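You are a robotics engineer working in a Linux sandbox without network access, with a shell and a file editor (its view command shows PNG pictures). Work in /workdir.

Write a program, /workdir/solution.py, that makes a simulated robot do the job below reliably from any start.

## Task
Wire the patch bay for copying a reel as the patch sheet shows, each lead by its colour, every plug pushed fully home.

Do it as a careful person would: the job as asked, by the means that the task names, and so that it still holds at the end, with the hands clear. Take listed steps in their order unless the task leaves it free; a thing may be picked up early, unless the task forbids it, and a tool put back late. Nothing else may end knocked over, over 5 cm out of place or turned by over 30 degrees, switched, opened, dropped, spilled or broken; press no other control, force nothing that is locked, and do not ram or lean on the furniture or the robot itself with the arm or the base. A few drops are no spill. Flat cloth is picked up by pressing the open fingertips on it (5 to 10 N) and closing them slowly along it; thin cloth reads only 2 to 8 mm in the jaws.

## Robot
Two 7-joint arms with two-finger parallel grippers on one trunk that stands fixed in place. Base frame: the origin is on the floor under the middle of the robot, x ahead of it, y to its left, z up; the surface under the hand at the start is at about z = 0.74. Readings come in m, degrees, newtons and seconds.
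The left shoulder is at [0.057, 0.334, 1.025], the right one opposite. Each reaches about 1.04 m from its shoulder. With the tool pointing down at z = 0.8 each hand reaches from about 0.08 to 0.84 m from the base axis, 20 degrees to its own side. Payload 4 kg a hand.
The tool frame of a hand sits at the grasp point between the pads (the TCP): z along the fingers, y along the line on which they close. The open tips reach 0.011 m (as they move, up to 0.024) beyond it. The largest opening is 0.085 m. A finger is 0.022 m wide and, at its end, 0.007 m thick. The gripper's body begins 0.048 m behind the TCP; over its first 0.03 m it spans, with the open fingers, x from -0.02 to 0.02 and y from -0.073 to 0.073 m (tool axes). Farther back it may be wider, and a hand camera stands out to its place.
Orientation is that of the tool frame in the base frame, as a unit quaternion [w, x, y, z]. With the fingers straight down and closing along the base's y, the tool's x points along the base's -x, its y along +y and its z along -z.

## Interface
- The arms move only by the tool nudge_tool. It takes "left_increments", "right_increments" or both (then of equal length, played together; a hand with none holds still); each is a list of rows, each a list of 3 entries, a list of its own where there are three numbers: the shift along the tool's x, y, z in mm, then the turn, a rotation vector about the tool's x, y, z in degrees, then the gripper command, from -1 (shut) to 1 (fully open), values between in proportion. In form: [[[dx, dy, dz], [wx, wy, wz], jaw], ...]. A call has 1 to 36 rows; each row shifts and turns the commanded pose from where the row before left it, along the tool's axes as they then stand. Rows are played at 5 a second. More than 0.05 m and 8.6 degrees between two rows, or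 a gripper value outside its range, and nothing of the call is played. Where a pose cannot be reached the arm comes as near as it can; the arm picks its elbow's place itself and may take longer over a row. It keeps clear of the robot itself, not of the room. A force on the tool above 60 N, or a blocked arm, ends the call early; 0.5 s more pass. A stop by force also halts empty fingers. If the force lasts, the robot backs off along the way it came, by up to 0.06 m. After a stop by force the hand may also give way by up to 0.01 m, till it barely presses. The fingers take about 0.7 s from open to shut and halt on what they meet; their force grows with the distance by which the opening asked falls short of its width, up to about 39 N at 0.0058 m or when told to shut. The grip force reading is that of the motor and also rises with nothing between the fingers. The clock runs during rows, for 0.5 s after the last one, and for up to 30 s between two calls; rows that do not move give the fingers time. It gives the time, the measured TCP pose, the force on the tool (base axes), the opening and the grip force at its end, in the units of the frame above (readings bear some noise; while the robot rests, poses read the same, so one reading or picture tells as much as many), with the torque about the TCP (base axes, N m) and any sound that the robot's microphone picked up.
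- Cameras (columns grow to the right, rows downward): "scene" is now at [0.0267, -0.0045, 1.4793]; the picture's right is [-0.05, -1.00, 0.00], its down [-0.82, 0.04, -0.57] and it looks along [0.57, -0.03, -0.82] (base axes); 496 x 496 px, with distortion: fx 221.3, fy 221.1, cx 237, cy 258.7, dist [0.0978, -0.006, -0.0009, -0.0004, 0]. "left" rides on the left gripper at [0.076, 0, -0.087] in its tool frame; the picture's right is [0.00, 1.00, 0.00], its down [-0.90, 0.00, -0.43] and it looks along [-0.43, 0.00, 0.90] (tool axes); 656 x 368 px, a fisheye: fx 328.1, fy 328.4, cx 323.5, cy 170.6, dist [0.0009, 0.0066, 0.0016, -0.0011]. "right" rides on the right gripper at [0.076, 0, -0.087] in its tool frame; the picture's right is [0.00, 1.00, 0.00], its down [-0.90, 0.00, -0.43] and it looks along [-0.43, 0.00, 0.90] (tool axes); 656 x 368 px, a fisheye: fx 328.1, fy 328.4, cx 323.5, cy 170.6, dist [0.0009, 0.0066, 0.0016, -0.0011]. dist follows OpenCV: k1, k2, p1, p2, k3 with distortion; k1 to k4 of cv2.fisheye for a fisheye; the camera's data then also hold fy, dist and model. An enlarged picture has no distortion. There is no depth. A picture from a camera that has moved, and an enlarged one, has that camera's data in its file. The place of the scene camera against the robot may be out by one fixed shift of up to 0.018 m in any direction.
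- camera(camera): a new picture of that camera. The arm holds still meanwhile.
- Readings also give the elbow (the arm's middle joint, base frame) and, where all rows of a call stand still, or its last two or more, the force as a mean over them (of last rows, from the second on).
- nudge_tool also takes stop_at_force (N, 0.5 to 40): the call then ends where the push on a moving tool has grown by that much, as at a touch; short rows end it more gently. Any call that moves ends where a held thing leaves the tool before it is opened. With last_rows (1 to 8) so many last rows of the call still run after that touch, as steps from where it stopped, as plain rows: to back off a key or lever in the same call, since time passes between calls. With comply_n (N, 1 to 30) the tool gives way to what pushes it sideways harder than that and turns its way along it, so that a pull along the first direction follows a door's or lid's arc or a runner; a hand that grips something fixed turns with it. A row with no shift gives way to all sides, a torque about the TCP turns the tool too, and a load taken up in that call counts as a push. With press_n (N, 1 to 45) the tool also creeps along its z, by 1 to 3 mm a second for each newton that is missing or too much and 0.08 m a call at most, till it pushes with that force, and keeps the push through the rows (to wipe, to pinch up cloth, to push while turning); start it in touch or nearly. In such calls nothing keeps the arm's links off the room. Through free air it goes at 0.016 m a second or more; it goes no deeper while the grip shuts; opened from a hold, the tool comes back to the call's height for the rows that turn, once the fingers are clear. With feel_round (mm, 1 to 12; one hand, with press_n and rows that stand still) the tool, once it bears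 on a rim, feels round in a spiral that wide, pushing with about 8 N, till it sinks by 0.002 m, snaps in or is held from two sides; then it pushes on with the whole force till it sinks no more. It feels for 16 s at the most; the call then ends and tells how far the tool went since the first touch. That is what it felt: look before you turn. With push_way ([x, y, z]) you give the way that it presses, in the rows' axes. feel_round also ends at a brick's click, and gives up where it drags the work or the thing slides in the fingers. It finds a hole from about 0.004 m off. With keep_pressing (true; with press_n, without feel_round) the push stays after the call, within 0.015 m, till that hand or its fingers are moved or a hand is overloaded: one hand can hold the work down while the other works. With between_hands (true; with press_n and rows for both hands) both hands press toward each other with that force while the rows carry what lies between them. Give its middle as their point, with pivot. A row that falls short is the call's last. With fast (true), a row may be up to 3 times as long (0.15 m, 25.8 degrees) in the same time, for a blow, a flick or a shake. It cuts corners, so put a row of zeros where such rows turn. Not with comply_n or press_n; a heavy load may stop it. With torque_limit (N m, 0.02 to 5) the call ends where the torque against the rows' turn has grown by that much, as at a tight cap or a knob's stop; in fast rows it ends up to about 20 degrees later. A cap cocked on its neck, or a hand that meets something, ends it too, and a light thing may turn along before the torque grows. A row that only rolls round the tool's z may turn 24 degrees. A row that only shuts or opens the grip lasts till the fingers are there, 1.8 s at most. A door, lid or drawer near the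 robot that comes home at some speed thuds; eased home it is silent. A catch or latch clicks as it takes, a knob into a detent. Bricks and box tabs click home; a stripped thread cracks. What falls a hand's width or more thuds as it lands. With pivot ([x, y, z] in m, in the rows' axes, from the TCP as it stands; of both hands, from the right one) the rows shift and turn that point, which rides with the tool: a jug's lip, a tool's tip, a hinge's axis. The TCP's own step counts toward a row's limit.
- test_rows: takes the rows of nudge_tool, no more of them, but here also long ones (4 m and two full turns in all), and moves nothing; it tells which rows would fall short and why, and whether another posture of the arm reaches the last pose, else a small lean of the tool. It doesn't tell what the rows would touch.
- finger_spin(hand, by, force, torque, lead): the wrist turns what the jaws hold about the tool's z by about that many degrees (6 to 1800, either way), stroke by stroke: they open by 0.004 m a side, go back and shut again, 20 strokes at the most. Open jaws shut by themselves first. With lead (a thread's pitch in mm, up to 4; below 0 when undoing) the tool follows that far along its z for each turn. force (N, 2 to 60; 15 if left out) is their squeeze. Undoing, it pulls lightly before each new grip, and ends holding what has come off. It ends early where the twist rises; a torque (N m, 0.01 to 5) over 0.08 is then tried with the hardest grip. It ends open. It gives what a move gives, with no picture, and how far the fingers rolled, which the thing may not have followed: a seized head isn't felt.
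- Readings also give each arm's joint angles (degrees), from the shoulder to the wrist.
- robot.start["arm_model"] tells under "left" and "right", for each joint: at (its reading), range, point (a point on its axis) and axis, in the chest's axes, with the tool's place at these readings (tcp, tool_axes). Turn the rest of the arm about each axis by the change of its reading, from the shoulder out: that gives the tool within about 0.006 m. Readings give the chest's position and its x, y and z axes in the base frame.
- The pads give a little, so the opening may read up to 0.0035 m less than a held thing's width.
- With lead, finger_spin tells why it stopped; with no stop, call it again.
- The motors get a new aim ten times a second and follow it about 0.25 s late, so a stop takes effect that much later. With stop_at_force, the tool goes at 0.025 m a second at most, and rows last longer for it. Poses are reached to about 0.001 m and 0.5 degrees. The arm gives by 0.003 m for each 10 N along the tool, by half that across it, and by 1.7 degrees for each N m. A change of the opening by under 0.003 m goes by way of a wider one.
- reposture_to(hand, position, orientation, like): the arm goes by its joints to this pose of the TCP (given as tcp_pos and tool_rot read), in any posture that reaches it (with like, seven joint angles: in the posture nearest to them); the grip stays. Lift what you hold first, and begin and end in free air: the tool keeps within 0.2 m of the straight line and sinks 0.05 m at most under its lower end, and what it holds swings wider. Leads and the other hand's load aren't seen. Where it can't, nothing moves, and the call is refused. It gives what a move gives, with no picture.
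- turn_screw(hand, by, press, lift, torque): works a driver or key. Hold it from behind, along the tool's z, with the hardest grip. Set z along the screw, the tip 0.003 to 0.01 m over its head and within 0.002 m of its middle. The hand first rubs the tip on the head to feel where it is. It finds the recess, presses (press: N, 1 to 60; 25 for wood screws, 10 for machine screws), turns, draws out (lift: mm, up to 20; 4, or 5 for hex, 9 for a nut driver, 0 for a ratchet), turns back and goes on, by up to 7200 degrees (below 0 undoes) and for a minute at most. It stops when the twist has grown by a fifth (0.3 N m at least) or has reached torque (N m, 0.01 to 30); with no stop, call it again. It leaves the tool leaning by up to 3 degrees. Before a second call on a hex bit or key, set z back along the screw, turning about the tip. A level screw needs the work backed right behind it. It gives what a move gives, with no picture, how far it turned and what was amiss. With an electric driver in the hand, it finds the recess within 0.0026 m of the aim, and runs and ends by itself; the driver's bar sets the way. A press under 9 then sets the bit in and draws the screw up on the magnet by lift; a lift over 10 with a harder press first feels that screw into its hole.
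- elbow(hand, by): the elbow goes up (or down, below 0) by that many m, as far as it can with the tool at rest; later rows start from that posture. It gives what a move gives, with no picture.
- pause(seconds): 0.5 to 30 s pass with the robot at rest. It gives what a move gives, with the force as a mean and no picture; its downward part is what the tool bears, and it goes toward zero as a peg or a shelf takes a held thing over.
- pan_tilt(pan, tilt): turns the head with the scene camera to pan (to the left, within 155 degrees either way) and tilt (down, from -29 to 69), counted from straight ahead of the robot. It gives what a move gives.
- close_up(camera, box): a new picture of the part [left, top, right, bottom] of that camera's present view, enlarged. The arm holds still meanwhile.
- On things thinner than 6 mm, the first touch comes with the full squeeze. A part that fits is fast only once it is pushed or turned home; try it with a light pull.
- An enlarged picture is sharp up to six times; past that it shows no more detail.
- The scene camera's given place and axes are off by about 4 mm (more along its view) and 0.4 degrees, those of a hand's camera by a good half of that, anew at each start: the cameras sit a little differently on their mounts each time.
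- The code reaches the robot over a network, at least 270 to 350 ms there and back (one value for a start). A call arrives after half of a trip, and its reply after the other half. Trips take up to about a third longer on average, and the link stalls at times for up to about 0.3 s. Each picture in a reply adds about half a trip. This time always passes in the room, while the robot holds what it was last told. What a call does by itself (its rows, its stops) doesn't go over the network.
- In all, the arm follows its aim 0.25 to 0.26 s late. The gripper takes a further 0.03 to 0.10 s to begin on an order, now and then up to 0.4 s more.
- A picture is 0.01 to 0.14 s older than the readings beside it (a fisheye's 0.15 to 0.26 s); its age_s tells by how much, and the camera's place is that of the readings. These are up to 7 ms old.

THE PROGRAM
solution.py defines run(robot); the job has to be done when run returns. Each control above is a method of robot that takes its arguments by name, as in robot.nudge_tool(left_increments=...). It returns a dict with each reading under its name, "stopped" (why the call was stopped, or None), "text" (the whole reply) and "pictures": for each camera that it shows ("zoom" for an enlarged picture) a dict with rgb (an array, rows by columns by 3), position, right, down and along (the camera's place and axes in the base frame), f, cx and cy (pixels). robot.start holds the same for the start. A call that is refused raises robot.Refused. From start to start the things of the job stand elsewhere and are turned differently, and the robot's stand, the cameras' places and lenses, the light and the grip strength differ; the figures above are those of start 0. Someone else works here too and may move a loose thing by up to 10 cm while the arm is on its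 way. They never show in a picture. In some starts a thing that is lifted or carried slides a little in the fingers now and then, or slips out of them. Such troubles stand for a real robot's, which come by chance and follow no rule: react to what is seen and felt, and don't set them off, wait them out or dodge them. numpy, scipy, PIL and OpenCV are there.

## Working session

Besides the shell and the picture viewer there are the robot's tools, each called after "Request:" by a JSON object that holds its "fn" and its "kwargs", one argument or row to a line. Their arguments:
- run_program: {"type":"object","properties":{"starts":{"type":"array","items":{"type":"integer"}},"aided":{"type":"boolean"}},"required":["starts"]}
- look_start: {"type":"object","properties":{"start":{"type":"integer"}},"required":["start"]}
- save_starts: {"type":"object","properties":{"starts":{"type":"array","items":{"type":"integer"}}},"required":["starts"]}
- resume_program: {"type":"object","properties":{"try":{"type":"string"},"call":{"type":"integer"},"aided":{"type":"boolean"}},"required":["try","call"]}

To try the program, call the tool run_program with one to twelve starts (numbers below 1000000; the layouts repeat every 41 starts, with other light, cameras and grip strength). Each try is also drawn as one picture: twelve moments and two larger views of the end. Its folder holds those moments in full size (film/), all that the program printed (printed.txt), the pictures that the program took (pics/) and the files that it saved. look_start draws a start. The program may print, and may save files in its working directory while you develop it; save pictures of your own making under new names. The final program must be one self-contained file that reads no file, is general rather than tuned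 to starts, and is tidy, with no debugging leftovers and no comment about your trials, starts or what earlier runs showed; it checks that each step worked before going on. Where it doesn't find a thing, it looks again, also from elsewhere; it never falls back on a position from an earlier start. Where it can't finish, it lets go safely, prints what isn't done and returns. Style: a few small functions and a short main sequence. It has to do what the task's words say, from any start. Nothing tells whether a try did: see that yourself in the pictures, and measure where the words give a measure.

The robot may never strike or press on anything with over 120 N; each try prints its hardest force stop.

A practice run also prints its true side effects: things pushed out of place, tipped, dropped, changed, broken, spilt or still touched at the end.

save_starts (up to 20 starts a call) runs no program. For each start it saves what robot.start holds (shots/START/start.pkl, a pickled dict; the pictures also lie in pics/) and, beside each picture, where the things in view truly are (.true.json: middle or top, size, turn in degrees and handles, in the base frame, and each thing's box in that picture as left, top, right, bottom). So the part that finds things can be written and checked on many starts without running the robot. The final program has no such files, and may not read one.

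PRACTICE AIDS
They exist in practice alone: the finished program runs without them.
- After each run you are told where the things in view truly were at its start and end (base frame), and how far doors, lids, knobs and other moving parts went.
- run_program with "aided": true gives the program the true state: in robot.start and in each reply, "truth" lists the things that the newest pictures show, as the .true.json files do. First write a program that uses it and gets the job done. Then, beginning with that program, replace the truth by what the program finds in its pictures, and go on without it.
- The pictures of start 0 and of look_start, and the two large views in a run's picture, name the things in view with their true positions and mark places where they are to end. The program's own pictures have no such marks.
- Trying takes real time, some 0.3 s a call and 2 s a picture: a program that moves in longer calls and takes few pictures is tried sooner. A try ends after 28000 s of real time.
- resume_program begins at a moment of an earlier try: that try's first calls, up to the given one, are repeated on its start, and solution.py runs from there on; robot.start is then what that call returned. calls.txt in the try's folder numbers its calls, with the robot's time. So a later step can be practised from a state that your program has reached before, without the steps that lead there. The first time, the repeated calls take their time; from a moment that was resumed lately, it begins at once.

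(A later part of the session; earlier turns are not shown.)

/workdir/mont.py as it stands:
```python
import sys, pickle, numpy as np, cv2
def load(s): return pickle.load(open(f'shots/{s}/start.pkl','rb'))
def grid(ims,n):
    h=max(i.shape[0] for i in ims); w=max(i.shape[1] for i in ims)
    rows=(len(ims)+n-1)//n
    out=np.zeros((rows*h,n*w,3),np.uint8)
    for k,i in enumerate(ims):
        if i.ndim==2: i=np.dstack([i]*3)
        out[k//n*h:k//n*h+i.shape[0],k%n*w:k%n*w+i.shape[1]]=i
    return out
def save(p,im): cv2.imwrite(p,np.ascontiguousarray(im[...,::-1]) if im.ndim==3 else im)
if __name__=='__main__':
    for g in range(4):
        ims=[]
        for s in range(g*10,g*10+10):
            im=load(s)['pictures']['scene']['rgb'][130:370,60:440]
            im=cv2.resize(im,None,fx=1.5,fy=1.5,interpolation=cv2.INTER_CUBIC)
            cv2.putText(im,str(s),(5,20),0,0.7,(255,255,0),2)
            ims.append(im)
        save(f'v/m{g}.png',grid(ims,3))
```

```bash
cd /workdir && cat src/e_job.py; cat dev.py; cat mk.sh
```

```text
# ---------------------------------------------------------------- the job

class Job:
    """The robot, and what is known about the things on the table."""

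    def __init__(self, robot):
        self.robot = robot
        self.hands = [Hand(robot, "left"), Hand(robot, "right")]
        self.filled, self.setbacks, self.misses = {}, dict.fromkeys(HUES, 0), []

    def park(self, but=None):
        for hand in self.hands:
            if hand is not but:
                hand.park()

    def survey(self):
        """Find the bay, learn the cameras' mounts from it, and read the sheet."""
        self.park()
        self.robot.pan_tilt(pan=0, tilt=52)
        self.head = Camera(self.robot, "scene")
        for x, y in ((0.6, -0.02), (0.6, 0.25), (0.6, -0.3), (0.8, 0.0), (0.4, 0.0)):
            around = np.array([x, y, TABLE_Z + BAY_HEIGHT])
            view = self.head.look(around, 0.28)
            rough = find_bay(view, around, 0.3)
            if rough is not None:
                break
        else:
            raise Trouble("the patch bay is not in sight")
        self.head.grey = table_grey(view, rough)
        for hand in self.hands:
            self.calibrate(hand, rough)
        self.bay = self.hands[0].bay
        self.level = self.bay.origin[2] - BAY_HEIGHT + BARREL_RADIUS
        spread = np.r_[[1e-5] * 4, [0.01] * 3, [0.005] * 3]
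        self.head.correction = fit_bay_and_camera([(view.picture, ring_pixels(view, rough))], self.bay, spread)[1]
        for x, y, radius in ((0.16, -0.27, 0.33), (0.16, -0.1, 0.4), (0.16, 0.27, 0.33), (0.16, -0.4, 0.4)):
            found = read_sheet(self.head.look(self.bay.to_base([x, y, 0.08]), radius))
            if found:
                self.sheet, self.wiring = found
                return
        raise Trouble("the patch sheet cannot be read")

    def calibrate(self, hand, bay):
        """Learn how the hand's camera is mounted, and where it sees the bay and the fingers."""
        spread, sightings = np.r_[0.02, 0.02, 1e-5, 3, [0.003] * 3, [0.005] * 3], []
        point = bay.to_base([-0.02, 0.07 * hand.sign, 0.0])
        hand.grip(FULL_OPENING)
        for heading, dip, distance in CALIBRATION_VIEWS:
            with suppress(Trouble):
                hand.move(hand.viewpoint(point, bay.turn - heading * hand.sign, dip, distance))
            view = hand.look(point, 0.15) if sightings else hand.look(bay.origin, 0.19)
            if not sightings:
                seen, hand.camera.grey = find_bay(view, bay.origin, 0.2) or bay, table_grey(view, bay)
            rings = nearby_ring_pixels(view, seen)
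            shows_both_ends = {0, 5} <= {socket % 6 for socket in rings}
            if len(rings) >= 4 and (sightings or shows_both_ends):
                sightings.append((view.picture, rings))
                seen, hand.camera.correction = fit_bay_and_camera(sightings, bay, spread)
        if len(sightings) < 2:
            raise Trouble(f"the {hand.side} camera cannot make out the sockets")
        hand.grip(0.0)
        hand.bay, hand.offset = seen, slit_offset(hand.look(hand.pose().position, 0.03), hand.pose())
        hand.park()

    def seated(self, socket):
        return Plug(self.bay.to_base(SOCKETS[socket]) + BARREL / 2 * UP, -UP, 1.0)

    def empty_sockets(self, colour):
        return [socket for socket in self.wiring[colour] if socket not in self.filled]

    def half_done(self, colour):
        return len(self.empty_sockets(colour)) == 1

    def first_socket(self, colour):
        return next(socket for socket in self.wiring[colour] if socket in self.filled)

    def next_socket(self, hand, colour):
        """The far socket comes first, unless it is at the end of the bay away from the hand."""
        sockets = self.empty_sockets(colour)
        return sockets[-1] if at_end(sockets[0], -hand.sign) else sockets[0]

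    def is_loose(self, plug, colour):
        """Whether what the head's camera sees is neither a seated plug nor behind the bay."""
        ray = unit(plug.centre - self.head.position)
        seated = [self.seated(k).centre for k in self.filled if self.filled[k] == colour]
        return (-0.3 < self.bay.to_own(plug.centre)[0] < REAR
                and all(np.linalg.norm(np.cross(p - plug.centre, ray)) > 0.014 for p in seated))

    def scan(self):
        """See with the head's camera which plugs are still in, and note where loose ones lie."""
        self.park()
        view = self.head.look(self.bay.origin, 0.2)
        self.filled = {socket: colour for socket, colour in self.filled.items()
                       if not looks_empty(view, self.bay.to_base(SOCKETS[socket]), colour)}
        self.loose = {colour: [] for colour in HUES}
        for y in (0.0, 0.33, -0.33):
            point = self.bay.to_base([-0.07, y, -BAY_HEIGHT])
            view = self.head.look(point, 0.22)
            for colour in HUES:
                plugs = Search([view], colour, point).plugs([self.level], [0], 0.4)
                self.loose[colour] = distinct(self.loose[colour] + [p for p in plugs if self.is_loose(p, colour)])

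    def rested(self, plug):
        """The plug as it must lie at its height: flat, or propped on its tip if it seems to be."""
        rise = plug.centre[2] - self.level
        if rise < 0.003:
            return Plug(plug.centre - rise * UP, direction(plug.heading), plug.score)
        dip = np.degrees(np.arcsin(min((rise + BARREL_RADIUS - PIN_RADIUS) / (BARREL / 2 + PIN), 1.0)))
        return plug._replace(axis=direction(plug.heading, dip)) if abs(dip - plug.dip) < 18 else plug

    def inspect(self, point, attempt=0):
        """Look at what lies round that point from two places, other ones at each attempt, and note the plugs there."""
        x, y, _ = self.bay.to_own(point)
        below = self.bay.to_base([min(x + 0.03, REAR - 0.1), y, -BAY_HEIGHT])
        hand = max(self.hands, key=lambda hand: hand.sign * below[1])
        self.park(but=hand)
        hand.opening, views = FULL_OPENING, []
        for shift in (0.0, -0.09):
            aim = np.r_[np.clip(below[0], 0.42, 0.68) + shift, below[1] + 0.015 * hand.sign, below[2]]
            pose = hand.viewpoint(aim, (20 * (attempt % 3) - 90) * hand.sign, 65, 0.31)
            with suppress(Trouble):
                hand.move(*([pose.raised(0.1)] if hand.parked else []), pose)
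            views.append(hand.look(point, 0.09))
        seen = {}
        for colour in HUES:
            search = Search(views, colour, point)
            plugs = search.plugs(self.level + np.arange(0, 0.11, 0.004), [-25, 0, 25, 50, 75], 0.55)
            seen[colour] = [plug for plug in map(search.refine, map(self.rested, plugs)) if plug.score > 0.72 and all(
                np.linalg.norm((self.seated(k).centre - plug.centre)[:2]) > 0.012 for k in self.filled)]
            afar = [plug for plug in self.loose[colour] if np.linalg.norm(plug.centre - point) > 0.06]
            self.loose[colour] = distinct(seen[colour] + afar)
        return seen

    def uprights(self, but=None):
        """The seated plugs, the sheet and what stands behind the bay, as balls."""
        rear = lattice([REAR + 0.005], np.arange(-0.7, 0.7, 0.025), np.arange(-0.04, 0.23, 0.025))
        sheet = on_sheet(self.sheet, np.linspace(-0.5, 0.5, 21)[:, None] * SHEET_WIDTH,
                         np.linspace(0, SHEET_HEIGHT, 15))
        return np.vstack([balls(self.bay.to_base(rear), 0.012), balls(sheet, 0.015),
                          *(plug_balls(self.seated(k)) for k in self.filled if k != but)])

    def grips(self, plug, ways):
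        """The grips of those (tilt, along) that a hand can take, as (cost, hand, grip). Each costs
        more the tighter it is among loose plugs, and the more often it has failed."""
        fixtures = np.vstack([bay_balls(self.bay), self.uprights()])
        others = [other for plugs in self.loose.values() for other in plugs
                  if other.score > 0.75 and np.linalg.norm(other.centre - plug.centre) > 0.01]
        obstacles = np.vstack([fixtures, *map(plug_balls, others)])
        for rank, (tilt, along) in enumerate(ways):
            for hand, bank in product(self.hands, (0, 7, -7) if plug.dip == 0 else (0,)):
                grip = Grip(plug, tilt, along, bank, 0.022, 0.0)
                slant_suits = plug.dip == 0 and abs(wrap(plug.heading + 90 * hand.sign)) < 80
                if (slant_suits if tilt == SLANT else 45 < grip.pose.dip < 135) and hand.spans(over(grip.pose), grip.pose):
                    room, grip = roomiest(grip, obstacles)
                    misses = sum(np.linalg.norm(grip.pose.position - miss) < 0.008 for miss in self.misses)
                    cost = (0.2 * rank + abs(bank) / 5 + 400 * (0.003 - room) + 20 * (room < 0.0005) + 3 * misses
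                            + 2 * (1 - plug.score) + plug.centre[0] - hand.sign * plug.centre[1])
                    if clearance(grip.pose, grip.opening, fixtures) > 0.001:
                        yield cost, hand, grip

    def mouth(self, hand, hold, target):
        """The pose that holds the pin's tip at the mouth of the socket."""
        return hold.pose(hand.bay.to_base(SOCKETS[target.socket]), target.heading, 90)

    def targets(self, hand, hold, socket, first):
        """The best sides from which the hand can push a plug into the socket, past the other plugs."""
        obstacles, options = self.uprights(but=socket), []
        turns = (5, -5, 15, -15, 25, -25, 35, -35)
        if comes_from_end(hold, socket):
            turns = (78, 84, 72, 90, 66) if at_end(socket, hand.sign) else ()
        for rank, turn in enumerate(turns):
            target = Target(socket, self.bay.turn + 180 - turn * hand.sign, first)
            mouth = self.mouth(hand, hold, target)
            room = min(clearance(mouth.raised(-PIN), 0.024, obstacles), 0.01)
            if room > 0.001 and hand.spans(mouth.raised(0.075), mouth.raised(-PIN)):
                options.append((rank / 4000 - room, target))
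        return [target for _, target in sorted(options)[:3:2]]

    def nearest_way(self, hand, start, way):
        """The way on from the start, shifted sideways as far as the hand's reach demands."""
        for shift in sorted(np.arange(-0.09, 0.2, 0.03), key=lambda shift: abs(shift - 0.001)):
            shifted = [pose.shifted([0.0, shift * hand.sign, 0.0]) for pose in way]
            if hand.spans(*start, *shifted):
                break
        return shifted

    def way_to_lay(self, hand, hold, start, socket):
        """The poses that lift a lead by the held plug and lay its other plug down on the strip,
        to the hand's side of the socket and beyond the bay's corner."""
        heading, y = self.bay.turn - 85 * hand.sign, SOCKETS[socket][1]
        y += hand.sign * np.clip(0.07 - hand.sign * y, 0.0, 0.1)
        ahead = (0.08 + BARREL / 2 + PIN) * direction(heading)
        way = self.nearest_way(hand, [], [
            hold.pose(self.bay.to_base([STRIP, y + aside * hand.sign, height - BAY_HEIGHT]) + ahead, heading, 0)
            for aside, height in LAYING])
        return [over(start), way[0].shifted([0.0, start.position[1] - way[0].position[1], 0.0]), *way]

    def way_to_socket(self, hand, hold, start, target):
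        """The poses that stand the held plug upright over its socket, or over the bay's end beside it."""
        way = self.way_to_lay(hand, hold, start, target.socket) if target.first else [start.raised(0.1)]
        beside = self.bay.axes[:, 1] * 0.06 * hand.sign * comes_from_end(hold, target.socket)
        front = self.bay.to_base([STRIP + 0.02, SOCKETS[target.socket][1], 0.09]) + beside
        front = hold.pose(front, target.heading, 90 if hold.tilt == SLANT else 40)
        hover = self.mouth(hand, hold, target).raised(0.075).shifted(beside)
        return way + self.nearest_way(hand, way[-1:], [front]) + [hover]

    def options(self, colour, plugs):
        """What a hand might do with one of the plugs, as (cost, hand, grip, socket); with no
        socket, the plug is only moved to a better place."""
        second = self.half_done(colour)
        for plug in plugs:
            for cost, hand, grip in self.grips(plug, product((*STEEP, SLANT) if second else (SLANT,), [ON_BARREL])):
                if cost < 20:
                    yield cost + 8 * (second and grip.tilt == SLANT), hand, grip, self.next_socket(hand, colour)
            upright = np.clip(80 - plug.dip, 50, 110) * (-1 if second else 1)
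            for cost, hand, grip in self.grips(plug, product((upright, -upright), (ON_BARREL, ON_PIN, ON_RELIEF))):
                yield cost + 6, hand, grip, None

    def plan(self, colour, plugs, limit):
        """The cheapest (hand, grip, target) under the limit that the arm can carry out, or None."""
        for cost, hand, grip, socket in sorted(self.options(colour, plugs), key=lambda option: option[0]):
            targets = [None] if socket is None else self.targets(hand, grip.hold, socket, not self.half_done(colour))
            for target in targets:
                way = [over(grip.pose), grip.pose]
                if target:
                    way += self.way_to_socket(hand, grip.hold, grip.pose, target)
                    way.append(self.mouth(hand, grip.hold, target).raised(-PIN))
                if cost < limit and hand.spans(*way):
                    self.park(but=hand)
                    if hand.reaches(*way):
                        return hand, grip, target
        return None

    def search(self, colour):
        """Look over the table with the hands' cameras until a plug of that colour shows."""
        for sign, (x, y) in product((1, -1), SEARCH_PLACES):
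            if self.inspect(self.bay.to_base([x, y * sign, -BAY_HEIGHT]))[colour]:
                return

    def find(self, colour, limit):
        """A plan for a loose plug of that colour, or None."""
        wanted = len(self.empty_sockets(colour))
        if self.setbacks[colour] >= 3 and wanted == 2 and len(self.loose[colour]) < 2:
            self.search(colour)
        looked, plugs = [], []
        for rough in self.loose[colour][:3]:
            if len(plugs) < wanted and all(np.linalg.norm(rough.centre - point) > 0.05 for point in looked):
                looked.append(rough.centre)
                plugs = distinct(plugs + self.inspect(rough.centre, self.setbacks[colour] // 3)[colour])
        return self.plan(colour, plugs[:wanted], limit)

    def take(self, hand, grip, colour):
        """Go down to the plug, see that it is still there, and grip it."""
        hand.opening = grip.opening + 0.015
        hand.move(over(grip.pose), grip.pose.raised(0.045))
        now = Search([hand.look(grip.plug.centre, 0.05)], colour, grip.plug.centre).refine(grip.plug)
        if now.score < 0.5 or np.linalg.norm(now.centre - grip.plug.centre) > 0.005:
            raise Trouble(f"the {colour} plug has moved")
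        if now.dip == 0 and now.score > 0.8:
            grip = grip._replace(plug=now)
        hand.opening = grip.opening
< truncated lines 264-342 >
...  return
            if height < -0.005 and offset != PECKS[0]:
                break
        raise Trouble("the pin does not find its socket")

    def snaps(self, hand):
        """Push the plug down in steps, giving way sideways; tells whether it snapped home."""
        hand.press(-0.012, 9)
        for _ in range(10):
            force = np.array(hand.read("force"))
            if force[2] > (16 if "snap" in hand.sounds else 27):
                break
            hand.nudge(np.r_[0.00015 * force[:2], -0.004])
        hand.nudge(0.00025 * max(hand.read("force")[2], 0) * UP)
        return "snap" in hand.sounds

    def grip_in_socket(self, hand, pose, widest):
        """Grip a plug that stands in a socket."""
        hand.settle(pose)
        if not 0.012 < hand.grip(0.0) < widest:
            hand.grip(0.026)
            raise Trouble("the plug in the socket cannot be gripped cleanly")

    def insert(self, hand, target):
        """Push the held plug home. If it stops short, grip it afresh, or clear the cords away."""
        error = np.zeros(3)
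        for sweep in [None, *SWEEPS]:
            hand.sounds, mouth = "", self.mouth(hand, hand.hold, target).shifted(error)
            surface = mouth.raised(self.touch(hand, mouth, (0.0, 0.007, 0.0), 0.016, 0.018))
            if abs(surface.position[2] - mouth.position[2]) > 0.015 or not hand.holds():
                raise Trouble("the plug has slid in the jaws")
            if sweep is None:
                error = self.socket_error(hand, target.socket)
                surface = surface.shifted(error)
            else:
                self.sweep(hand, surface, target.socket, *sweep)
            self.find_socket(hand, surface)
            if self.snaps(hand):
                return
            short = np.clip(hand.height() - surface.position[2] + PIN, 0.003, 0.02)
            hand.grip(0.021)
            hand.hold = Hold.usual(hand.hold.tilt)
            mouth = self.mouth(hand, hand.hold, target).shifted(error)
            self.grip_in_socket(hand, mouth.raised(short + 0.002 - PIN), 0.021)
            if sweep is None and self.snaps(hand):
                return
            hand.press(mouth.position[2] + 0.016 - hand.height(), 25)
        raise Trouble("the plug does not go home")

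    def plug_in(self, hand, target, colour):
        """Carry the held plug to its socket and push it home."""
        *way, last = self.way_to_socket(hand, hand.hold, hand.pose(), target)
        hand.move(*way, step=0.016)
        hand.carry(last)
        hand.lift_elbow()
        hand.carry(last.raised(-0.055), self.mouth(hand, hand.hold, target).raised(0.02))
        self.insert(hand, target)
        self.filled[target.socket] = colour
        hand.opening = 0.026

    def let_go(self, hand, colour):
        """Put down what the hand still holds, open it and draw it back."""
        if hand.holds():
            self.put_down(hand, colour)
        hand.grip(max(hand.opening, 0.026))
        hand.withdraw()

    def fetch(self, colour, hand, grip, target):
        """Bring a loose plug into its socket, or at least to a better place."""
        try:
            self.misses.append(grip.pose.position)
            self.take(hand, grip, colour)
            if target is None:
                raise Trouble(f"the {colour} plug had to be moved first")
            self.plug_in(hand, target, colour)
            self.misses.pop()
        finally:
            self.let_go(hand, colour)

    def plan_anew(self, socket, turn_about):
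        """A hand that can draw the plug out of that socket, its way out, and its target."""
        hold = Hold.usual(SLANT)
        hands = sorted(self.hands, key=lambda hand: -hand.sign * self.seated(socket).centre[1], reverse=turn_about)
        for hand in hands:
            for target in self.targets(hand, hold, socket, True):
                home = self.mouth(hand, hold, target).raised(-PIN)
                out = [home, *self.way_to_socket(hand, hold, home, target)[:-4:-1]]
                if hand.reaches(home.withdrawn(0.08).raised(0.1), *out, *self.way_to_socket(hand, hold, out[-1], target)):
                    return hand, out, target
        raise Trouble(f"no hand reaches socket {socket}")

    def draw_out(self, hand, home):
        """Pull the gripped plug out of its socket; if it jams, push it home again."""
        for _ in range(3):
            hand.press(home.position[2] + PIN + 0.01 - hand.height(), 30)
            if hand.height() > home.position[2] + PIN:
                return
            hand.nudge(np.r_[0.00015 * np.array(hand.read("force")[:2]), 0.002])
        self.snaps(hand)
        hand.grip(0.026)
        raise Trouble("the plug jams in its socket")

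    def lay_anew(self, colour):
        """Draw out the one plug of a lead that is in, lay the lead out, and plug it in again."""
        self.park()
        hand, (home, *out), target = self.plan_anew(self.first_socket(colour), self.setbacks[colour] % 3 == 2)
        hand.opening, hand.hold = 0.022, Hold.usual(SLANT)
        try:
            hand.move(home.withdrawn(0.08).raised(0.1), home.withdrawn(0.08))
            hand.carry(home)
            self.grip_in_socket(hand, home, 0.0158)
            self.draw_out(hand, home)
            del self.filled[target.socket]
            hand.carry(*out, *self.way_to_lay(hand, hand.hold, out[-1], target.socket)[:2])
            self.plug_in(hand, target, colour)
        finally:
            self.let_go(hand, colour)

    def next_lead(self):
        """The unfinished lead to go on with: one that is half done, else the one that lies nearest;
        after some setbacks the others come first."""
        def rank(colour):
            nearest = min([plug.centre[0] for plug in self.loose[colour][:2]] + [9])
            return self.setbacks[colour] // 6, not self.half_done(colour), colour == "white", nearest

        self.scan()
        return min((colour for colour in HUES if self.empty_sockets(colour) and self.setbacks[colour] < PATIENCE),
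                   key=rank, default=None)

    def advance(self, colour):
        """Get one more plug of that lead in."""
        plan = self.find(colour, 12 if self.half_done(colour) and self.setbacks[colour] % 4 != 3 else np.inf)
        if plan:
            self.fetch(colour, *plan)
        elif self.half_done(colour):
            self.setbacks[colour] += 1
            self.lay_anew(colour)
        else:
            self.setbacks[colour] += 2
            raise Trouble(f"no {colour} plug can be found that a hand can grip")


def run(robot):
    job = Job(robot)
    try:
        job.survey()
        while colour := job.next_lead():
            try:
                job.advance(colour)
            except Trouble as trouble:
                print("Trying again:", trouble)
                job.setbacks[colour] += 1
    except Trouble as trouble:
        print("Giving up:", trouble)
        with suppress(Trouble):
            job.park()
    unfinished = [colour for colour in HUES if list(job.filled.values()).count(colour) < 2]
    print(f"Not plugged in: {', '.join(unfinished)}" if unfinished else "The bay is wired.")


# ================================================================ development hooks
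import pickle as _pk, time as _tm, traceback as _tb, functools as _ft
np.set_printoptions(suppress=True, precision=4, linewidth=200)
_log = open("log.txt", "w"); _S = {"t": 0, "n": 0, "truth": None, "calls": 0, "tag": ""}
def print(*a):
    _log.write(f"[{_S['calls']} {_S['t']:.0f}] " + " ".join(str(x) for x in a) + "\n"); _log.flush()
def _fmt(x):
    if isinstance(x, Plug): return f"P({x.centre} h{x.heading:.0f} d{x.dip:.0f} s{x.score:.2f}{_err(x)})"
    if isinstance(x, Grip): return f"G({_fmt(x.plug)} open {x.opening} tilt {x.tilt:.0f} along {x.along} bank {x.bank})"
    if isinstance(x, Target): return f"T({x.socket} h{x.heading:.0f})"
    if isinstance(x, Pose): return f"({x.position} h{x.heading:.0f} d{x.dip:.0f})"
    if isinstance(x, Hand): return x.side
    if isinstance(x, Place): return f"Place({x.origin} {x.turn:.2f})"
    if isinstance(x, (float, np.floating)): return f"{x:.4g}"
    if isinstance(x, (list, tuple)): return "[" + ", ".join(map(_fmt, x)) + "]"
    if isinstance(x, dict): return "{" + ", ".join(f"{k}: {_fmt(v)}" for k, v in x.items() if not (isinstance(v, list) and not v)) + "}"
    if isinstance(x, (Job, View)): return ""
    if isinstance(x, np.ndarray) and x.size > 12: return f"array{x.shape}"
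    return str(x)
def _plugs():
    return np.array([t["centre"] for t in _S["truth"] or [] if t["name"] == "jack plug"]).reshape(-1, 3)
def _err(p):
    T = _plugs()
    if not len(T): return ""
    e = p.centre + 0.009 * p.axis - T
    e = e[np.linalg.norm(e, axis=1).argmin()]
    return f" e{np.round(e * 1000).astype(int).tolist()}"
class _Robot:
    def __init__(s, r): s._r = r; s.start = r.start; s.Refused = r.Refused
    def __getattr__(s, n):
        f = getattr(s._r, n)
        def g(**k):
            _S["calls"] += 1
            try: r = f(**k)
            except s._r.Refused as e: print("REFUSED", n, e); raise
            _S["t"] = r.get("time_s", _S["t"])
            if r.get("pictures"): _S["truth"] = r.get("truth")
            if n == "test_rows" and "short" in r["text"]: print("  test:", len(next(iter(k.values()))), r["text"][:130])
            e = {a: v for a, v in r.items() if not a.startswith(("left", "right", "chest", "head", "text", "time_s", "pictures", "truth", "stopped", "every row", "stops so far")) and "joints allow" not in a}
            if n == "nudge_tool" and "out of reach" in r["text"]: print("  REACH", [l for l in r["text"].splitlines() if "out of reach" in l][0].replace("out of reach, approached as far as the arm can", "")[:110])
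            if n not in ("close_up", "camera") and (e or (r.get("stopped") and (k.get("stop_at_force", 6) in (5, 6, 12) or "left the" in r["stopped"]))): print("  EXTRA", n, e, r.get("stopped"))
            if n == "nudge_tool":
                h = "left" if "left_increments" in k else "right"
                if np.linalg.norm(r[h + "_force"]) > 4 and k.get("stop_at_force", 6) in (5, 6, 12) and _S["tag"] not in ("insert", "sweep"): print("  FORCE", h, r[h + "_force"], r[h + "_tcp_pos"])
            return r
        return g
def _trace(owner, name):
    f = getattr(owner, name) if not isinstance(owner, dict) else owner[name]
    @_ft.wraps(f)
    def g(*a, **k):
        t = _tm.process_time(); old = _S["tag"]; _S["tag"] = name
        print(">", name, _fmt([x for x in a if not isinstance(x, Job)]))
        try: r = f(*a, **k)
        except Trouble as e: print("!", name, e); raise
        finally: _S["tag"] = old
        if r is not None and name!="scan": print("<", name, _fmt(r), f"cpu {_tm.process_time() - t:.1f}")
        return r
    if isinstance(owner, dict): owner[name] = g
    else: setattr(owner, name, g)
for _n in list(vars(Job)):
    if _n in _TRACE: _trace(Job, _n)
_look = Camera.look
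def _look2(s, point, radius):
    v = _look(s, point, radius); _S["n"] += 1
    name = f"{_S['n']:03d}_{_S['tag']}_{s.name[0]}"
    extra = {h.side: (h.pose().position, h.pose().axes) for h in _S.get("hands", [])}; extra['holds'] = {h.side: h.hold and tuple(h.hold) for h in _S.get("hands", [])}
    _pk.dump(dict(v.picture, correction=s.correction, grey=s.grey, truth=_S["truth"], point=point, frames=extra), open(name + ".pkl", "wb"))
    print("  pic", name)
    return v
Camera.look = _look2
_hinit = Hand.__init__
def _hinit2(s, *a): _hinit(s, *a); _S.setdefault("hands", []).append(s)
Hand.__init__ = _hinit2
_grip = Hand.grip
def _grip2(s, o):
    _grip(s, o); w = s.read("gripper_width"); print("  grip", s.side, o, w, s.read("finger_force"), _fmt(s.pose()), s.read("force"), s.read("elbow"), np.round(s.read("joint angles")).astype(int)); return w
Hand.grip = _grip2
_cal = Job.calibrate
def _cal2(s, h, b): _cal(s, h, b); print("  cal", _fmt(h.bay), h.camera.correction, h.camera.grey, 'slit', round(h.offset*1000,1))
Job.calibrate = _cal2
_next = Job.next_lead
def _next2(s):
    c = _next(s)
    return c if _S["t"] < _S.get("limit", 1e9) else None
Job.next_lead = _next2
_run = run
def run(robot):
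    try: _run(_Robot(robot))
    except Exception: print(_tb.format_exc()); raise
_move = Hand.move
def _move2(s, *p, **k):
    try: _move(s, *p, **k)
    except Trouble:
        print("  SHORT", s.side, _fmt(s.pose()), "for", _fmt(p[-1]), np.round(s.read("joint angles")).astype(int))
        print("  TEXT", " ".join(l for l in s.reading["text"].splitlines() if not l.startswith(("left_", "right_", "chest", "head", "time_s")))[:500])
        raise
Hand.move = _move2
_move3 = Hand.move
def _move4(s, *p, **k):
    if not (_S.get("lay") and k.get("step") == 0.016 and len(p) > 5): return _move3(s, *p, **k)
    for part in (p[:3], p[3:4], p[4:7]):
        _move3(s, *part, **k); s.robot.camera(camera="scene"); T = _plugs()
        hang = s.pose().position - 0.08 * direction(s.pose().heading)
        T = T[np.argsort(np.linalg.norm((T - hang)[:, :2], axis=1))[:3]]
        print("  LAY", s.side[0], np.round(1000 * s.bay.to_own(hang)).astype(int), np.round(1000 * s.bay.to_own(T)).astype(int).tolist())
    if p[7:]: _move3(s, *p[7:], **k)
Hand.move = _move4
_opt = Job.options
def _opt2(s, *a):
    o = sorted(_opt(s, *a), key=lambda o: o[0])
    print("  options", [f"{c:.1f} {h.side[0]} t{g.tilt:.0f} a{g.along} b{g.bank} {k}" for c, h, g, k in o[:8]]); return o
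Job.options = _opt2
_touch = Job.touch
def _touch2(s, hand, mouth, offset, *a):
    h = _touch(s, hand, mouth, offset, *a); print("peck", offset, round(1000 * h, 1), hand.read("force")); return h
Job.touch = _touch2
_se = Job.socket_error
def _se2(s, *a):
    e = _se(s, *a); print("  rings", np.round(1000 * e, 1)); return e
Job.socket_error = _se2
_sn = Job.snaps
def _sn2(s, hand):
    r = _sn(s, hand); print("home", round(1000 * (hand.height() - s.bay.origin[2]), 1), hand.sounds); return r
Job.snaps = _sn2
_nu = Hand.nudge
def _nu2(s, shift):
    _nu(s, shift)
    if shift[2] < 0: print("  push", round(1000 * (s.height() - 0.79), 1), s.read("force"), s.sounds)
Hand.nudge = _nu2
_sw = Job.sweep
def _sw2(s, hand, mouth, socket, *a):
    hand.look(hand.bay.to_base(SOCKETS[socket]), 0.075); _sw(s, hand, mouth, socket, *a)
Job.sweep = _sw2
_le = Hand.lift_elbow
def _le2(s):
    a = s.read("elbow"); p = s.pose().position; _le(s)
    if a[2] < 1.15: print("  elbow", a, s.read("elbow"), np.round(1000 * (s.pose().position - p), 1), np.round(s.read("joint angles")).astype(int))
Hand.lift_elbow = _le2
_lk = looks_empty
def looks_empty(view, socket, colour):
    r = _lk(view, socket, colour)
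    if r: print("NOTE EMPTY", colour, socket)
    return r
#!/bin/bash
# mk.sh [extra python lines]: development build
cd /workdir
(cat src/*.py; echo; echo '_TRACE="survey scan inspect search take put_down plug_in insert sweep lay_anew advance check".split()'; cat dev.py; echo "$1") > solution.py
python -m py_compile solution.py
```

```bash
cd /workdir && sed -n 255,350p src/e_job.py
```

```text
        """Go down to the plug, see that it is still there, and grip it."""
        hand.opening = grip.opening + 0.015
        hand.move(over(grip.pose), grip.pose.raised(0.045))
        now = Search([hand.look(grip.plug.centre, 0.05)], colour, grip.plug.centre).refine(grip.plug)
        if now.score < 0.5 or np.linalg.norm(now.centre - grip.plug.centre) > 0.005:
            raise Trouble(f"the {colour} plug has moved")
        if now.dip == 0 and now.score > 0.8:
            grip = grip._replace(plug=now)
        hand.opening = grip.opening
        hand.settle(grip.pose.raised(0.018))
        hand.press(-0.021 if now.dip == 0 else -0.019, 3)
        width, pose = hand.grip(0.0), hand.pose()
        if not (0.012 if grip.along == ON_BARREL else 0.003) < width < 0.0165:
            hand.grip(grip.opening + 0.004)
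            raise Trouble(f"the {hand.side} hand has no clean grip on the {colour} plug")
        hand.hold = Hold(grip.tilt, (grip.plug.tip - pose.position) @ pose.axes * [1, 0, 1])

    def spots(self, hand, colour):
        """Where on the strip the held plug may be laid with its cord trailing, best first: pointing away
        from the lead's seated plug, or else where a slanting hand can take it even if it swings a little."""
        pose, tilt = hand.pose(), hand.hold.tilt
        y = self.bay.to_own(pose.position)[1]
        if self.half_done(colour):
            foot = np.array([BAY_OUTLINE[0][0], SOCKETS[self.first_socket(colour)][1], -BAY_HEIGHT])
            socket = self.next_socket(hand, colour)
            side = np.sign((SOCKETS[socket][1] if socket < 6 else y) - foot[1]) or hand.sign
            tilt, swings = STEEP[0], [0]
            places = [(foot + 0.21 * direction(turn * heading), turn * heading)
                      for turn, heading in product((side, -side), (120, 130, 112, 140))]
        else:
            side = hand.sign if tilt == SLANT or abs(y) > 0.2 else -np.sign(tilt * wrap(pose.heading))
            tilt, swings = SLANT, [0, 20 * side]
            places = [([x, side * np.clip(side * y - ahead, -0.12, 0.25), -BAY_HEIGHT], -side * heading) for ahead, x, heading
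                      in product((0.12, 0.17, 0.07, 0.02, -0.05, -0.12), (STRIP + 0.01, -0.11), (80, 100))]
        shunned = [plug.centre for other in HUES if other != colour for plug in self.loose[other][:2]] + self.misses[-3:]
        spots = []
        for rank, (tip, heading) in enumerate(places):
            axis = direction(self.bay.turn + heading)
            centre = self.bay.to_base(tip) - (BARREL / 2 + PIN) * axis + BARREL_RADIUS * UP
            room = min([0.08, *(np.linalg.norm(point - centre) for point in shunned)])
            spots.append(Plug(centre, axis, room - 0.03 * rank / len(places)))
        for spot in sorted(spots, key=lambda spot: -spot.score):
            swung = [spot._replace(axis=direction(spot.heading + swing)) for swing in swings]
            if all(any(self.grips(plug, [(tilt, ON_BARREL)])) for plug in swung):
                yield spot

    def put_down(self, hand, colour):
        """Lay the held plug on a free part of the strip, or failing that on what is under it."""
        hand.press(0.04, 25)
        for spot in self.spots(hand, colour):
            down = hand.hold.pose(spot.tip + 0.022 * UP, spot.heading, 10)
            way = [over(hand.pose()), down.shifted(-0.06 * spot.axis).raised(0.07), down]
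            if hand.reaches(*way):
                with suppress(Trouble):
                    hand.carry(*way)
                break
        hand.press(TABLE_Z + 0.01 - hand.height(), 3)

    def touch(self, hand, mouth, offset, above, below):
        """Lower the pin beside the socket's middle until it meets something; gives its height there."""
        hand.settle(mouth.raised(above).shifted(turn_z(mouth.heading) @ offset))
        hand.press(-above - below, 7)
        return hand.height() - mouth.position[2]

    def socket_error(self, hand, socket):
        """How far from their expected places the hand's camera now sees the sockets near that one."""
        places = hand.bay.to_base(SOCKETS)
        view = hand.look(places[socket], 0.075)
        errors = [view.at_height(pixel, places[k][2]) - places[k] for k, pixel in ring_pixels(view, hand.bay).items()
                  if np.linalg.norm(places[k] - places[socket]) < 0.11]
        return np.median(errors or [np.zeros(3)], axis=0)

    def sweep(self, hand, mouth, socket, angle, height):
        """Push what cords lie on the socket out over the bay's edge with the pin."""
        way, length = (-direction(mouth.heading + angle), 0.055) if socket < 6 else (-direction(angle), 0.085)
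        low = mouth.raised(0.002)
        behind = low.shifted(-0.013 * way)
        with suppress(Trouble):
            hand.carry(low.raised(height), behind.raised(height), behind, low.shifted(length * way))
        hand.move(low.raised(0.002), step=0.01)

    def find_socket(self, hand, mouth):
        """Peck round the socket until the pin sinks into it."""
        for offset in PECKS:
            hand.nudge(0.004 * UP)
            height = self.touch(hand, mouth, offset, 0.004, 0.014)
            if height < -0.008:
                return
            if height < -0.005 and offset != PECKS[0]:
                break
        raise Trouble("the pin does not find its socket")

    def snaps(self, hand):
        """Push the plug down in steps, giving way sideways; tells whether it snapped home."""
        hand.press(-0.012, 9)
        for _ in range(10):
```

```bash
cd /workdir && ls; cat lg.sh brs.sh pic.py off.py; ls -d tries/030* 2>/dev/null || ls -d */030* | head -20
```

```text
__pycache__
br.sh
brs.sh
dev.py
elb.py
exp.py
exp_hook.py
g.py
gp.py
kin0.py
land.py
lay.py
lays.pkl
lays.py
lg.sh
lib0.py
lib1.py
m1.py
m2.py
m3.py
m4.py
mk.sh
mont.py
o1.txt
o2.txt
o_029_start31.txt
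o_029_start35.txt
o_029_start39.txt
off.py
old21
old23
old24
old26
old_onehand.py
old_p3_job.py
old_p3_robot.py
old_plan.py
old_twohand.py
pic.py
pics
runs
sc.sh
shots
solution.py
src
start0
sub.py
t1.py
t10.py
t11.py
t12.py
t13.py
t14.py
t15.pkl
t15.py
t16.py
t17.py
t18.py
t2.py
t3.py
t4.py
t5.py
t6.py
t7.py
t8.py
t9.py
v
#!/bin/bash
# lg.sh RUN from to [width]
awk -F'[][ ]' -v a=$2 -v b=$3 '$2>=a && $2<=b' /workdir/runs/$1/log.txt | grep -v -e '  pic ' -e options | sed 's/  */ /g' | cut -c1-${4:-200}
#!/bin/bash
# brief log without the uneventful leads
./br.sh $1 | grep -v -E '^@[0-9]+ t[0-9]+ \w+ \| @[0-9]+take [^|]*\| to [^|]*\| p[2345] home [0-9.]* snap \| @[0-9]+take [^|]*\| to [^|]*\| p[2345] home [0-9.]* snap( \| @[0-9]+ t[0-9]+ The bay is wired.)?$' | sed -E 's/ s0\.[0-9]+//g; s/ home [0-9.]+//g; s/put_down \| @[0-9]+ t[0-9]+ !! moved/MOVED/g; s/REACH (l|r)[a-z]* hand : row [0-9]+ \(row [0-9]+: (joint [0-9, ]*)[^|]*/REACH \2/g; s/ +/ /g' | cut -c1-${2:-1800}
"""pic.py RUN:call[:kind] ... -> names of the last picture of that kind before the call"""
import sys,re
for a in sys.argv[1:]:
    run,call,*kind=a.split(':'); kind=kind[0] if kind else 'scan'; got=[]
    for l in open(f'runs/{run}/log.txt'):
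        m=re.match(r'\[(\d+) \d+\] +pic (\S+)',l)
        if m and int(m[1])<=int(call) and kind in m[2]: got.append(m[2])
    print(f'runs/{run}/{got[-4 if kind=="scan" else -1]}.pkl')
import pickle,glob,sys,time
exec(''.join(open(f).read() for f in sorted(glob.glob('/workdir/src/*.py'))))
np.set_printoptions(suppress=True,precision=4,linewidth=200)
from mont import grid,save
def V(f):
    f=glob.glob(f+'*.pkl')[0] if not f.endswith('pkl') else f
    p=pickle.load(open(f,'rb')); return View(p,p['correction'],p['grey'])
def truth(v): return np.array([t['centre'] for t in v.picture['truth'] or [] if t['name']=='jack plug']).reshape(-1,3)
runs/030_start39
runs/030_start43
runs/030_start44
runs/030_start46
runs/030_start47
runs/030_start48
runs/030_start52
runs/030_start54
runs/030_start56
runs/030_start57
runs/030_start59
runs/030_start72
```

```bash
cd /workdir && ./brs.sh 030_start39,030_start43,030_start44,030_start47,030_start48,030_start52,030_start54,030_start56,030_start57,030_start72 900
```

```text
030_start39
@46 t83 yellow | @53take l h-71 t30 | to 3 h175 | p2 snap | @93take l h105 t-80 a0.035 | MOVED | @117take r h121 t-78 | to 11 h155 | p3 snap
@236 t528 red | @241take l h-113 t30 | to 0 h175 | p2 snap | @283take l h130 t-78 | to 10 h175 | p5 | p0 snap
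@346 t744 green | @351take r h122 t80 | MOVED | @377take r h85 t30 | to 4 h185 | p5 | p0 snap | @444take r h-79 t-78 | to 6 h185 | p3 snap
030_start43
@125 t259 yellow | @130take l h-64 t30 | to 3 h175 | p2 snap | @168take l h101 t-80 a0.035 | MOVED | @190take l h119 t-78 | to 11 h175 | p2 snap
@224 t493 red | @229take l h-92 t30 | to 0 h175 | p2 snap | @269take l h129 t-78 | to 10 h175 | p3 snap | @303 {} stopped in row 7 (left hand): force
@403 t875 white | @408take l h-90 t30 | to 7 h175 | p2 snap | @450take r h80 t-78 | to 5 h258 | p2 | p0 | sweep | p2 snap | @516 t1114 The bay is wired.
030_start44
@128 t246 yellow | @133take l h-63 t80 | MOVED | @159take l h-88 t30 | to 3 h175 | p2 snap | @203take l h104 t-80 a0.035 | MOVED | @216 t483 REACH joint 4, 6 | @227take r h-135 t-78 | to 11 h145 | p5 snap
@445 t938 white | @450take l h-85 t30 | to 7 h175 | p2 snap | @495take r h82 t-78 | to 5 h258 | @503 t1072 REACH joint 1, 6 | @503 t1072 SHORT right ([ 0.5623 -0.2283 0.9187] h78 d18) for ([ 0.5818 -0.236 0.9192] h438 d12) [-175 -62 -129 | put_down | @509 t1112 !! the right hand did not get where it was sent | @520take r h-118 t-78 | to 5 h258 | p2 snap | @556 t1196 The bay is wired.
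030_start47
@46 t78 blue | @51take r h55 t80 | MOVED
@70 t143 yellow | @75take l h-103 t30 | to 3 h175 | p2 snap | lay_anew | @124 {'heard': 'pop'} None | to 3 h185 | p4 snap | lay_anew | @178 {'heard': 'pop'} None | to 3 h175 | p2 snap | @212take l h123 t-78 | to 11 h175 | p2 snap
@493 t1122 white | @498take l h-103 t80 a0.035 | MOVED | @524take l h-108 t30 | to 7 h175 | p2 snap | @567take r h90 t-78 | to 5 h258 | p3 snap | @604 t1370 The bay is wired.
030_start48
@46 t81 yellow | @51take l h-107 t30 | to 3 h175 | p2 snap | @91take l h108 t-80 a0.035 | MOVED | @115take l h122 d9 t-78 | to 11 h175 | p2 snap
@401 t848 white | @406take l h-54 t30 | to 7 h175 | p2 snap | @448take r h117 d16 t-68 | to 5 h258 | p9 snap | @515 t1070 The bay is wired.
030_start52
@127 t252 yellow | @132take l h-85 t80 | MOVED | @156take l h-75 t30 | to 3 h175 | p2 snap | @195take l h113 t-78 | to 11 h175 | p2 snap
@226 t495 red | @231take l h-104 t30 | to 0 h175 | p2 snap | @268take l h157 t-78 | to 10 h175 | p2 snap | @295 {} stopped in row 6 (left hand): force
@385 t845 white | @394take l h-51 t30 | to 7 h175 | p2 snap | @434take r h72 t-78 | to 5 h258 | p2 | p0 | sweep | p2 | sweep | p2 | sweep | p2 | sweep | p2 snap | @566 t1204 The bay is wired.
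030_start54
@366 t783 white | @371take l h-109 t80 | MOVED | @399take l h-84 t30 | to 7 h175 | p2 snap | @437take l h82 t-80 | MOVED | @461take r h-104 t-78 b-7 | to 5 h258 | p2 snap | @494 t1100 The bay is wired.
030_start56
@124 t252 yellow | @129take l h-74 t30 | to 3 h175 | p2 snap | lay_anew | @176 {'heard': 'pop'} None | to 3 h175 | p2 snap | @209take r h-118 t-78 b-7 | to 11 h175 | p2 snap
@244 t560 red | @249take l h-95 t30 | to 0 h175 | p2 snap | @292take l h143 t-78 | to 10 h175 | p3 snap | @323 {} stopped in row 7 (left hand): force
@428 t939 white | @433take l h-89 t30 | to 7 h175 | p2 snap | @476take r h82 d9 t-78 | to 5 h258 | @483 t1075 REACH joint 1, 6 | @483 t1075 SHORT right ([ 0.6117 -0.228 0.9199] h78 d18) for ([ 0.6308 -0.2361 0.9168] h438 d12) [-175 -65 -129 | put_down | @489 t1115 !! the right hand did not get where it was sent | @500take r h-123 t-78 | to 5 h258 | p2 snap | @534 t1202 The bay is wired.
030_start57
@46 t80 yellow | @51take l h-105 t30 | to 3 h175 | p2 snap | @89take l h111 t-80 a0.035 b7 | MOVED | @111take l h120 t-78 | to 11 h175 | p2 snap
@379 t818 white | @384take l h-94 t30 b7 | to 7 h175 | p6 snap | @445take r h99 t-78 | to 5 h258 | p2 snap | @476 t1024 The bay is wired.
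030_start72
@46 t76 blue | @51take r h72 t30 b7 | to 2 h185 | p2 snap | @90take r h-103 t-80 a0.035 | MOVED | @114take r h-120 t-78 | to 8 h185 | p2 snap
@145 t304 yellow | @150take l h-63 t80 | MOVED | @173take l h-81 t30 | to 3 h175 | p2 snap | @212take l h108 t-78 | to 11 h175 | p2 snap
@393 t857 white | @398take l h-104 t80 | MOVED | @426take l h-104 t30 | to 7 h175 | p2 snap | @467take r h102 t-78 | to 5 h258 | p2 snap | @501 t1100 The bay is wired.
```

```bash
cd /workdir && ./lg.sh 030_start46 270 400 170
```

```text
[272 590] > advance [red]
[272 590] > inspect [[0.6551 0.2661 0.7475], 0]
[276 599] < inspect {red: [P([0.6523 0.2653 0.7475] h136 d-0 s0.97 e[-1, 0, 0])]} cpu 1.3
[277 599] > take [left, G(P([0.6523 0.2653 0.7475] h136 d-0 s0.97 e[-1, 0, 0]) open 0.022 tilt -78 along 0.0 bank 0), red]
[283 612] grip left 0.0 0.0147 38.9 ([0.6543 0.2637 0.7663] h-44 d102) [-0.4, -0.2, 0.2] [0.4397, 0.3228, 1.2118] [ 2 64 -20 56 25 74 21]
[283 612] > plug_in [left, T(10 h175), red]
[286 629] elbow [0.0403, -0.0883, 1.017] [0.1047, -0.0624, 1.1698] [ 0.5 -0. -0.1] [ 85 69 54 96 -62 -24 -5]
[287 632] > insert [left, T(10 h175)]
[291 639] peck (0.0, 0.007, 0.0) -2.1 [-0.5, 0.6, 0.8]
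[292 639] rings [0.5 0.1 0. ]
[297 646] peck (0.0, 0.0, 0.0) -11.4 [4.7, -0.6, 3.4]
[299 650] push 29.4 [1.1, 1.5, 11.9] 
[300 651] push 23.0 [0.7, 0.4, 8.3] 
[301 652] EXTRA nudge_tool {'heard': 'snap'} None
[301 652] push 19.7 [1.8, 0.9, 9.3] snap
[302 653] push 19.6 [0.0, 1.5, 15.1] snap
[303 654] push 19.5 [-1.5, 3.4, 20.0] snap
[304 655] home 19.6 snap
[305 657] grip left 0.026 0.0264 0.0 ([ 0.6582 -0.1097 0.8096] h-6 d10) [-0.1, -0.1, -0.4] [0.1217, -0.0828, 1.0769] [ 82 82 49 90 -67 -31 -10]
[306 664] > scan []
[312 676] > advance [green]
[312 676] > inspect [[ 0.682 -0.3251 0.7475], 0]
[316 685] < inspect {green: [P([ 0.7258 -0.3365 0.7475] h74 d-0 s0.99 e[0, 1, 1]), P([ 0.6837 -0.3241 0.7475] h74 d-0 s0.99 e[0, 1, 1])]} cpu 1.6
[317 685] > take [right, G(P([ 0.6837 -0.3241 0.7475] h74 d-0 s0.99 e[0, 1, 1]) open 0.022 tilt 30 along 0.0 bank 0), green]
[324 700] grip right 0.0 0.0147 39.1 ([ 0.6806 -0.3402 0.7617] h73 d30) [-0.6, -0.3, -0.5] [0.3304, -0.6526, 1.0582] [-49 86 -57 66 0 54 104]
[324 700] > plug_in [right, T(4 h185), green]
[329 732] > insert [right, T(4 h185)]
[331 737] peck (0.0, 0.007, 0.0) -1.4 [-0.4, 0.1, 0.2]
[332 737] rings [-0.2 0.1 0. ]
[337 745] peck (0.0, 0.0, 0.0) -11.5 [2.6, -0.7, 3.2]
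[339 748] push 39.7 [-1.4, -0.6, 11.1] 
[340 749] push 37.1 [-0.5, -2.9, 13.6] 
[341 750] push 36.8 [-2.6, -1.8, 17.8] 
[342 751] push 35.9 [-4.9, -2.1, 20.0] 
[343 752] push 35.6 [-4.8, -2.0, 24.4] 
[344 753] push 35.2 [-4.2, -3.1, 28.7] 
[345 754] home 35.2 
[346 757] grip right 0.021 0.0214 0.0 ([ 0.7212 -0.112 0.8259] h-176 d122) [1.0, 0.3, 0.8] [0.3949, -0.3158, 1.2789] [ 4 53 -34 85 74 34 107]
[350 761] grip right 0.0 0.0146 39.1 ([ 0.7184 -0.1126 0.8271] h-176 d120) [0.1, -0.3, 0.0] [0.3987, -0.3228, 1.2745] [ 3 54 -36 83 70 37 111]
[352 764] push 36.8 [-1.1, -0.3, 5.1] 
[353 765] push 36.7 [-3.2, -0.9, 9.7] 
[354 766] push 36.6 [-4.7, -1.0, 14.5] 
[355 767] push 36.1 [-5.9, -2.6, 18.3] 
[356 768] push 35.8 [-5.1, -3.4, 21.2] 
[357 769] push 35.4 [-4.7, -2.8, 25.4] 
[358 770] push 33.6 [-2.5, -1.5, 26.5] 
[359 771] push 30.7 [-3.5, -2.1, 28.7] 
[360 772] home 30.7 
[363 780] EXTRA nudge_tool {} stopped in row 1 (right hand): the held thing left the tool; the commanded pose is now the measured one
[365 784] peck (0.0, 0.007, 0.0) 0.1 [-0.7, -1.9, 0.2]
[365 784] ! insert the plug has slid in the jaws
[365 784] ! plug_in the plug has slid in the jaws
[366 786] grip right 0.026 0.0266 0.1 ([ 0.7198 -0.1214 0.8524] h-175 d120) [1.8, -3.1, -0.7] [0.3887, -0.3287, 1.292] [ 1 52 -37 83 66 38 116]
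[367 788] EXTRA nudge_tool {} stopped in row 2 (right hand): the force on the tool changed by as much as was asked; the commanded pose now lies on the row's line, as far 
[368 789] push 64.0 [0.7, -1.0, 0.9] 
[369 791] EXTRA nudge_tool {} stopped in row 2 (right hand): the force on the tool changed by as much as was asked; the commanded pose now lies on the row's line, as far 
[371 799] ! advance the plug has slid in the jaws
[371 799] Trying again: the plug has slid in the jaws
[371 799] > scan []
[377 805] > advance [green]
[377 805] > inspect [[ 0.6053 -0.3036 0.7475], 0]
[381 813] < inspect {green: [P([ 0.6068 -0.3034 0.7475] h-100 d-0 s0.99 e[0, 1, 0])]} cpu 1.2
[381 813] > inspect [[ 0.8129 -0.1252 0.7475], 0]
[385 819] < inspect {green: [P([ 0.7361 -0.1117 0.8058] h-91 d87 s0.81 e[1, 0, -6])]} cpu 2.9
[386 819] > take [right, G(P([ 0.6068 -0.3034 0.7475] h-100 d-0 s0.99 e[0, 1, 0]) open 0.022 tilt 80 along 0.0 bank 0), green]
[393 838] grip right 0.0 0.0149 39.3 ([ 0.6067 -0.2998 0.766 ] h-101 d80) [0.0, 0.1, 0.5] [0.3778, -0.2191, 1.2738] [ 20 53 21 81 -10 51 -100]
[393 838] > put_down [right, green]
[398 863] grip right 0.026 0.0263 0.1 ([ 0.5313 -0.225 0.7692] h80 d90) [0.4, 0.2, -0.3] [0.3622, -0.3384, 1.3162] [ 0 46 -21 98 23 40 47]
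[399 870] ! advance the green plug had to be moved first
[399 870] Trying again: the green plug had to be moved first
[399 870] > scan []
```

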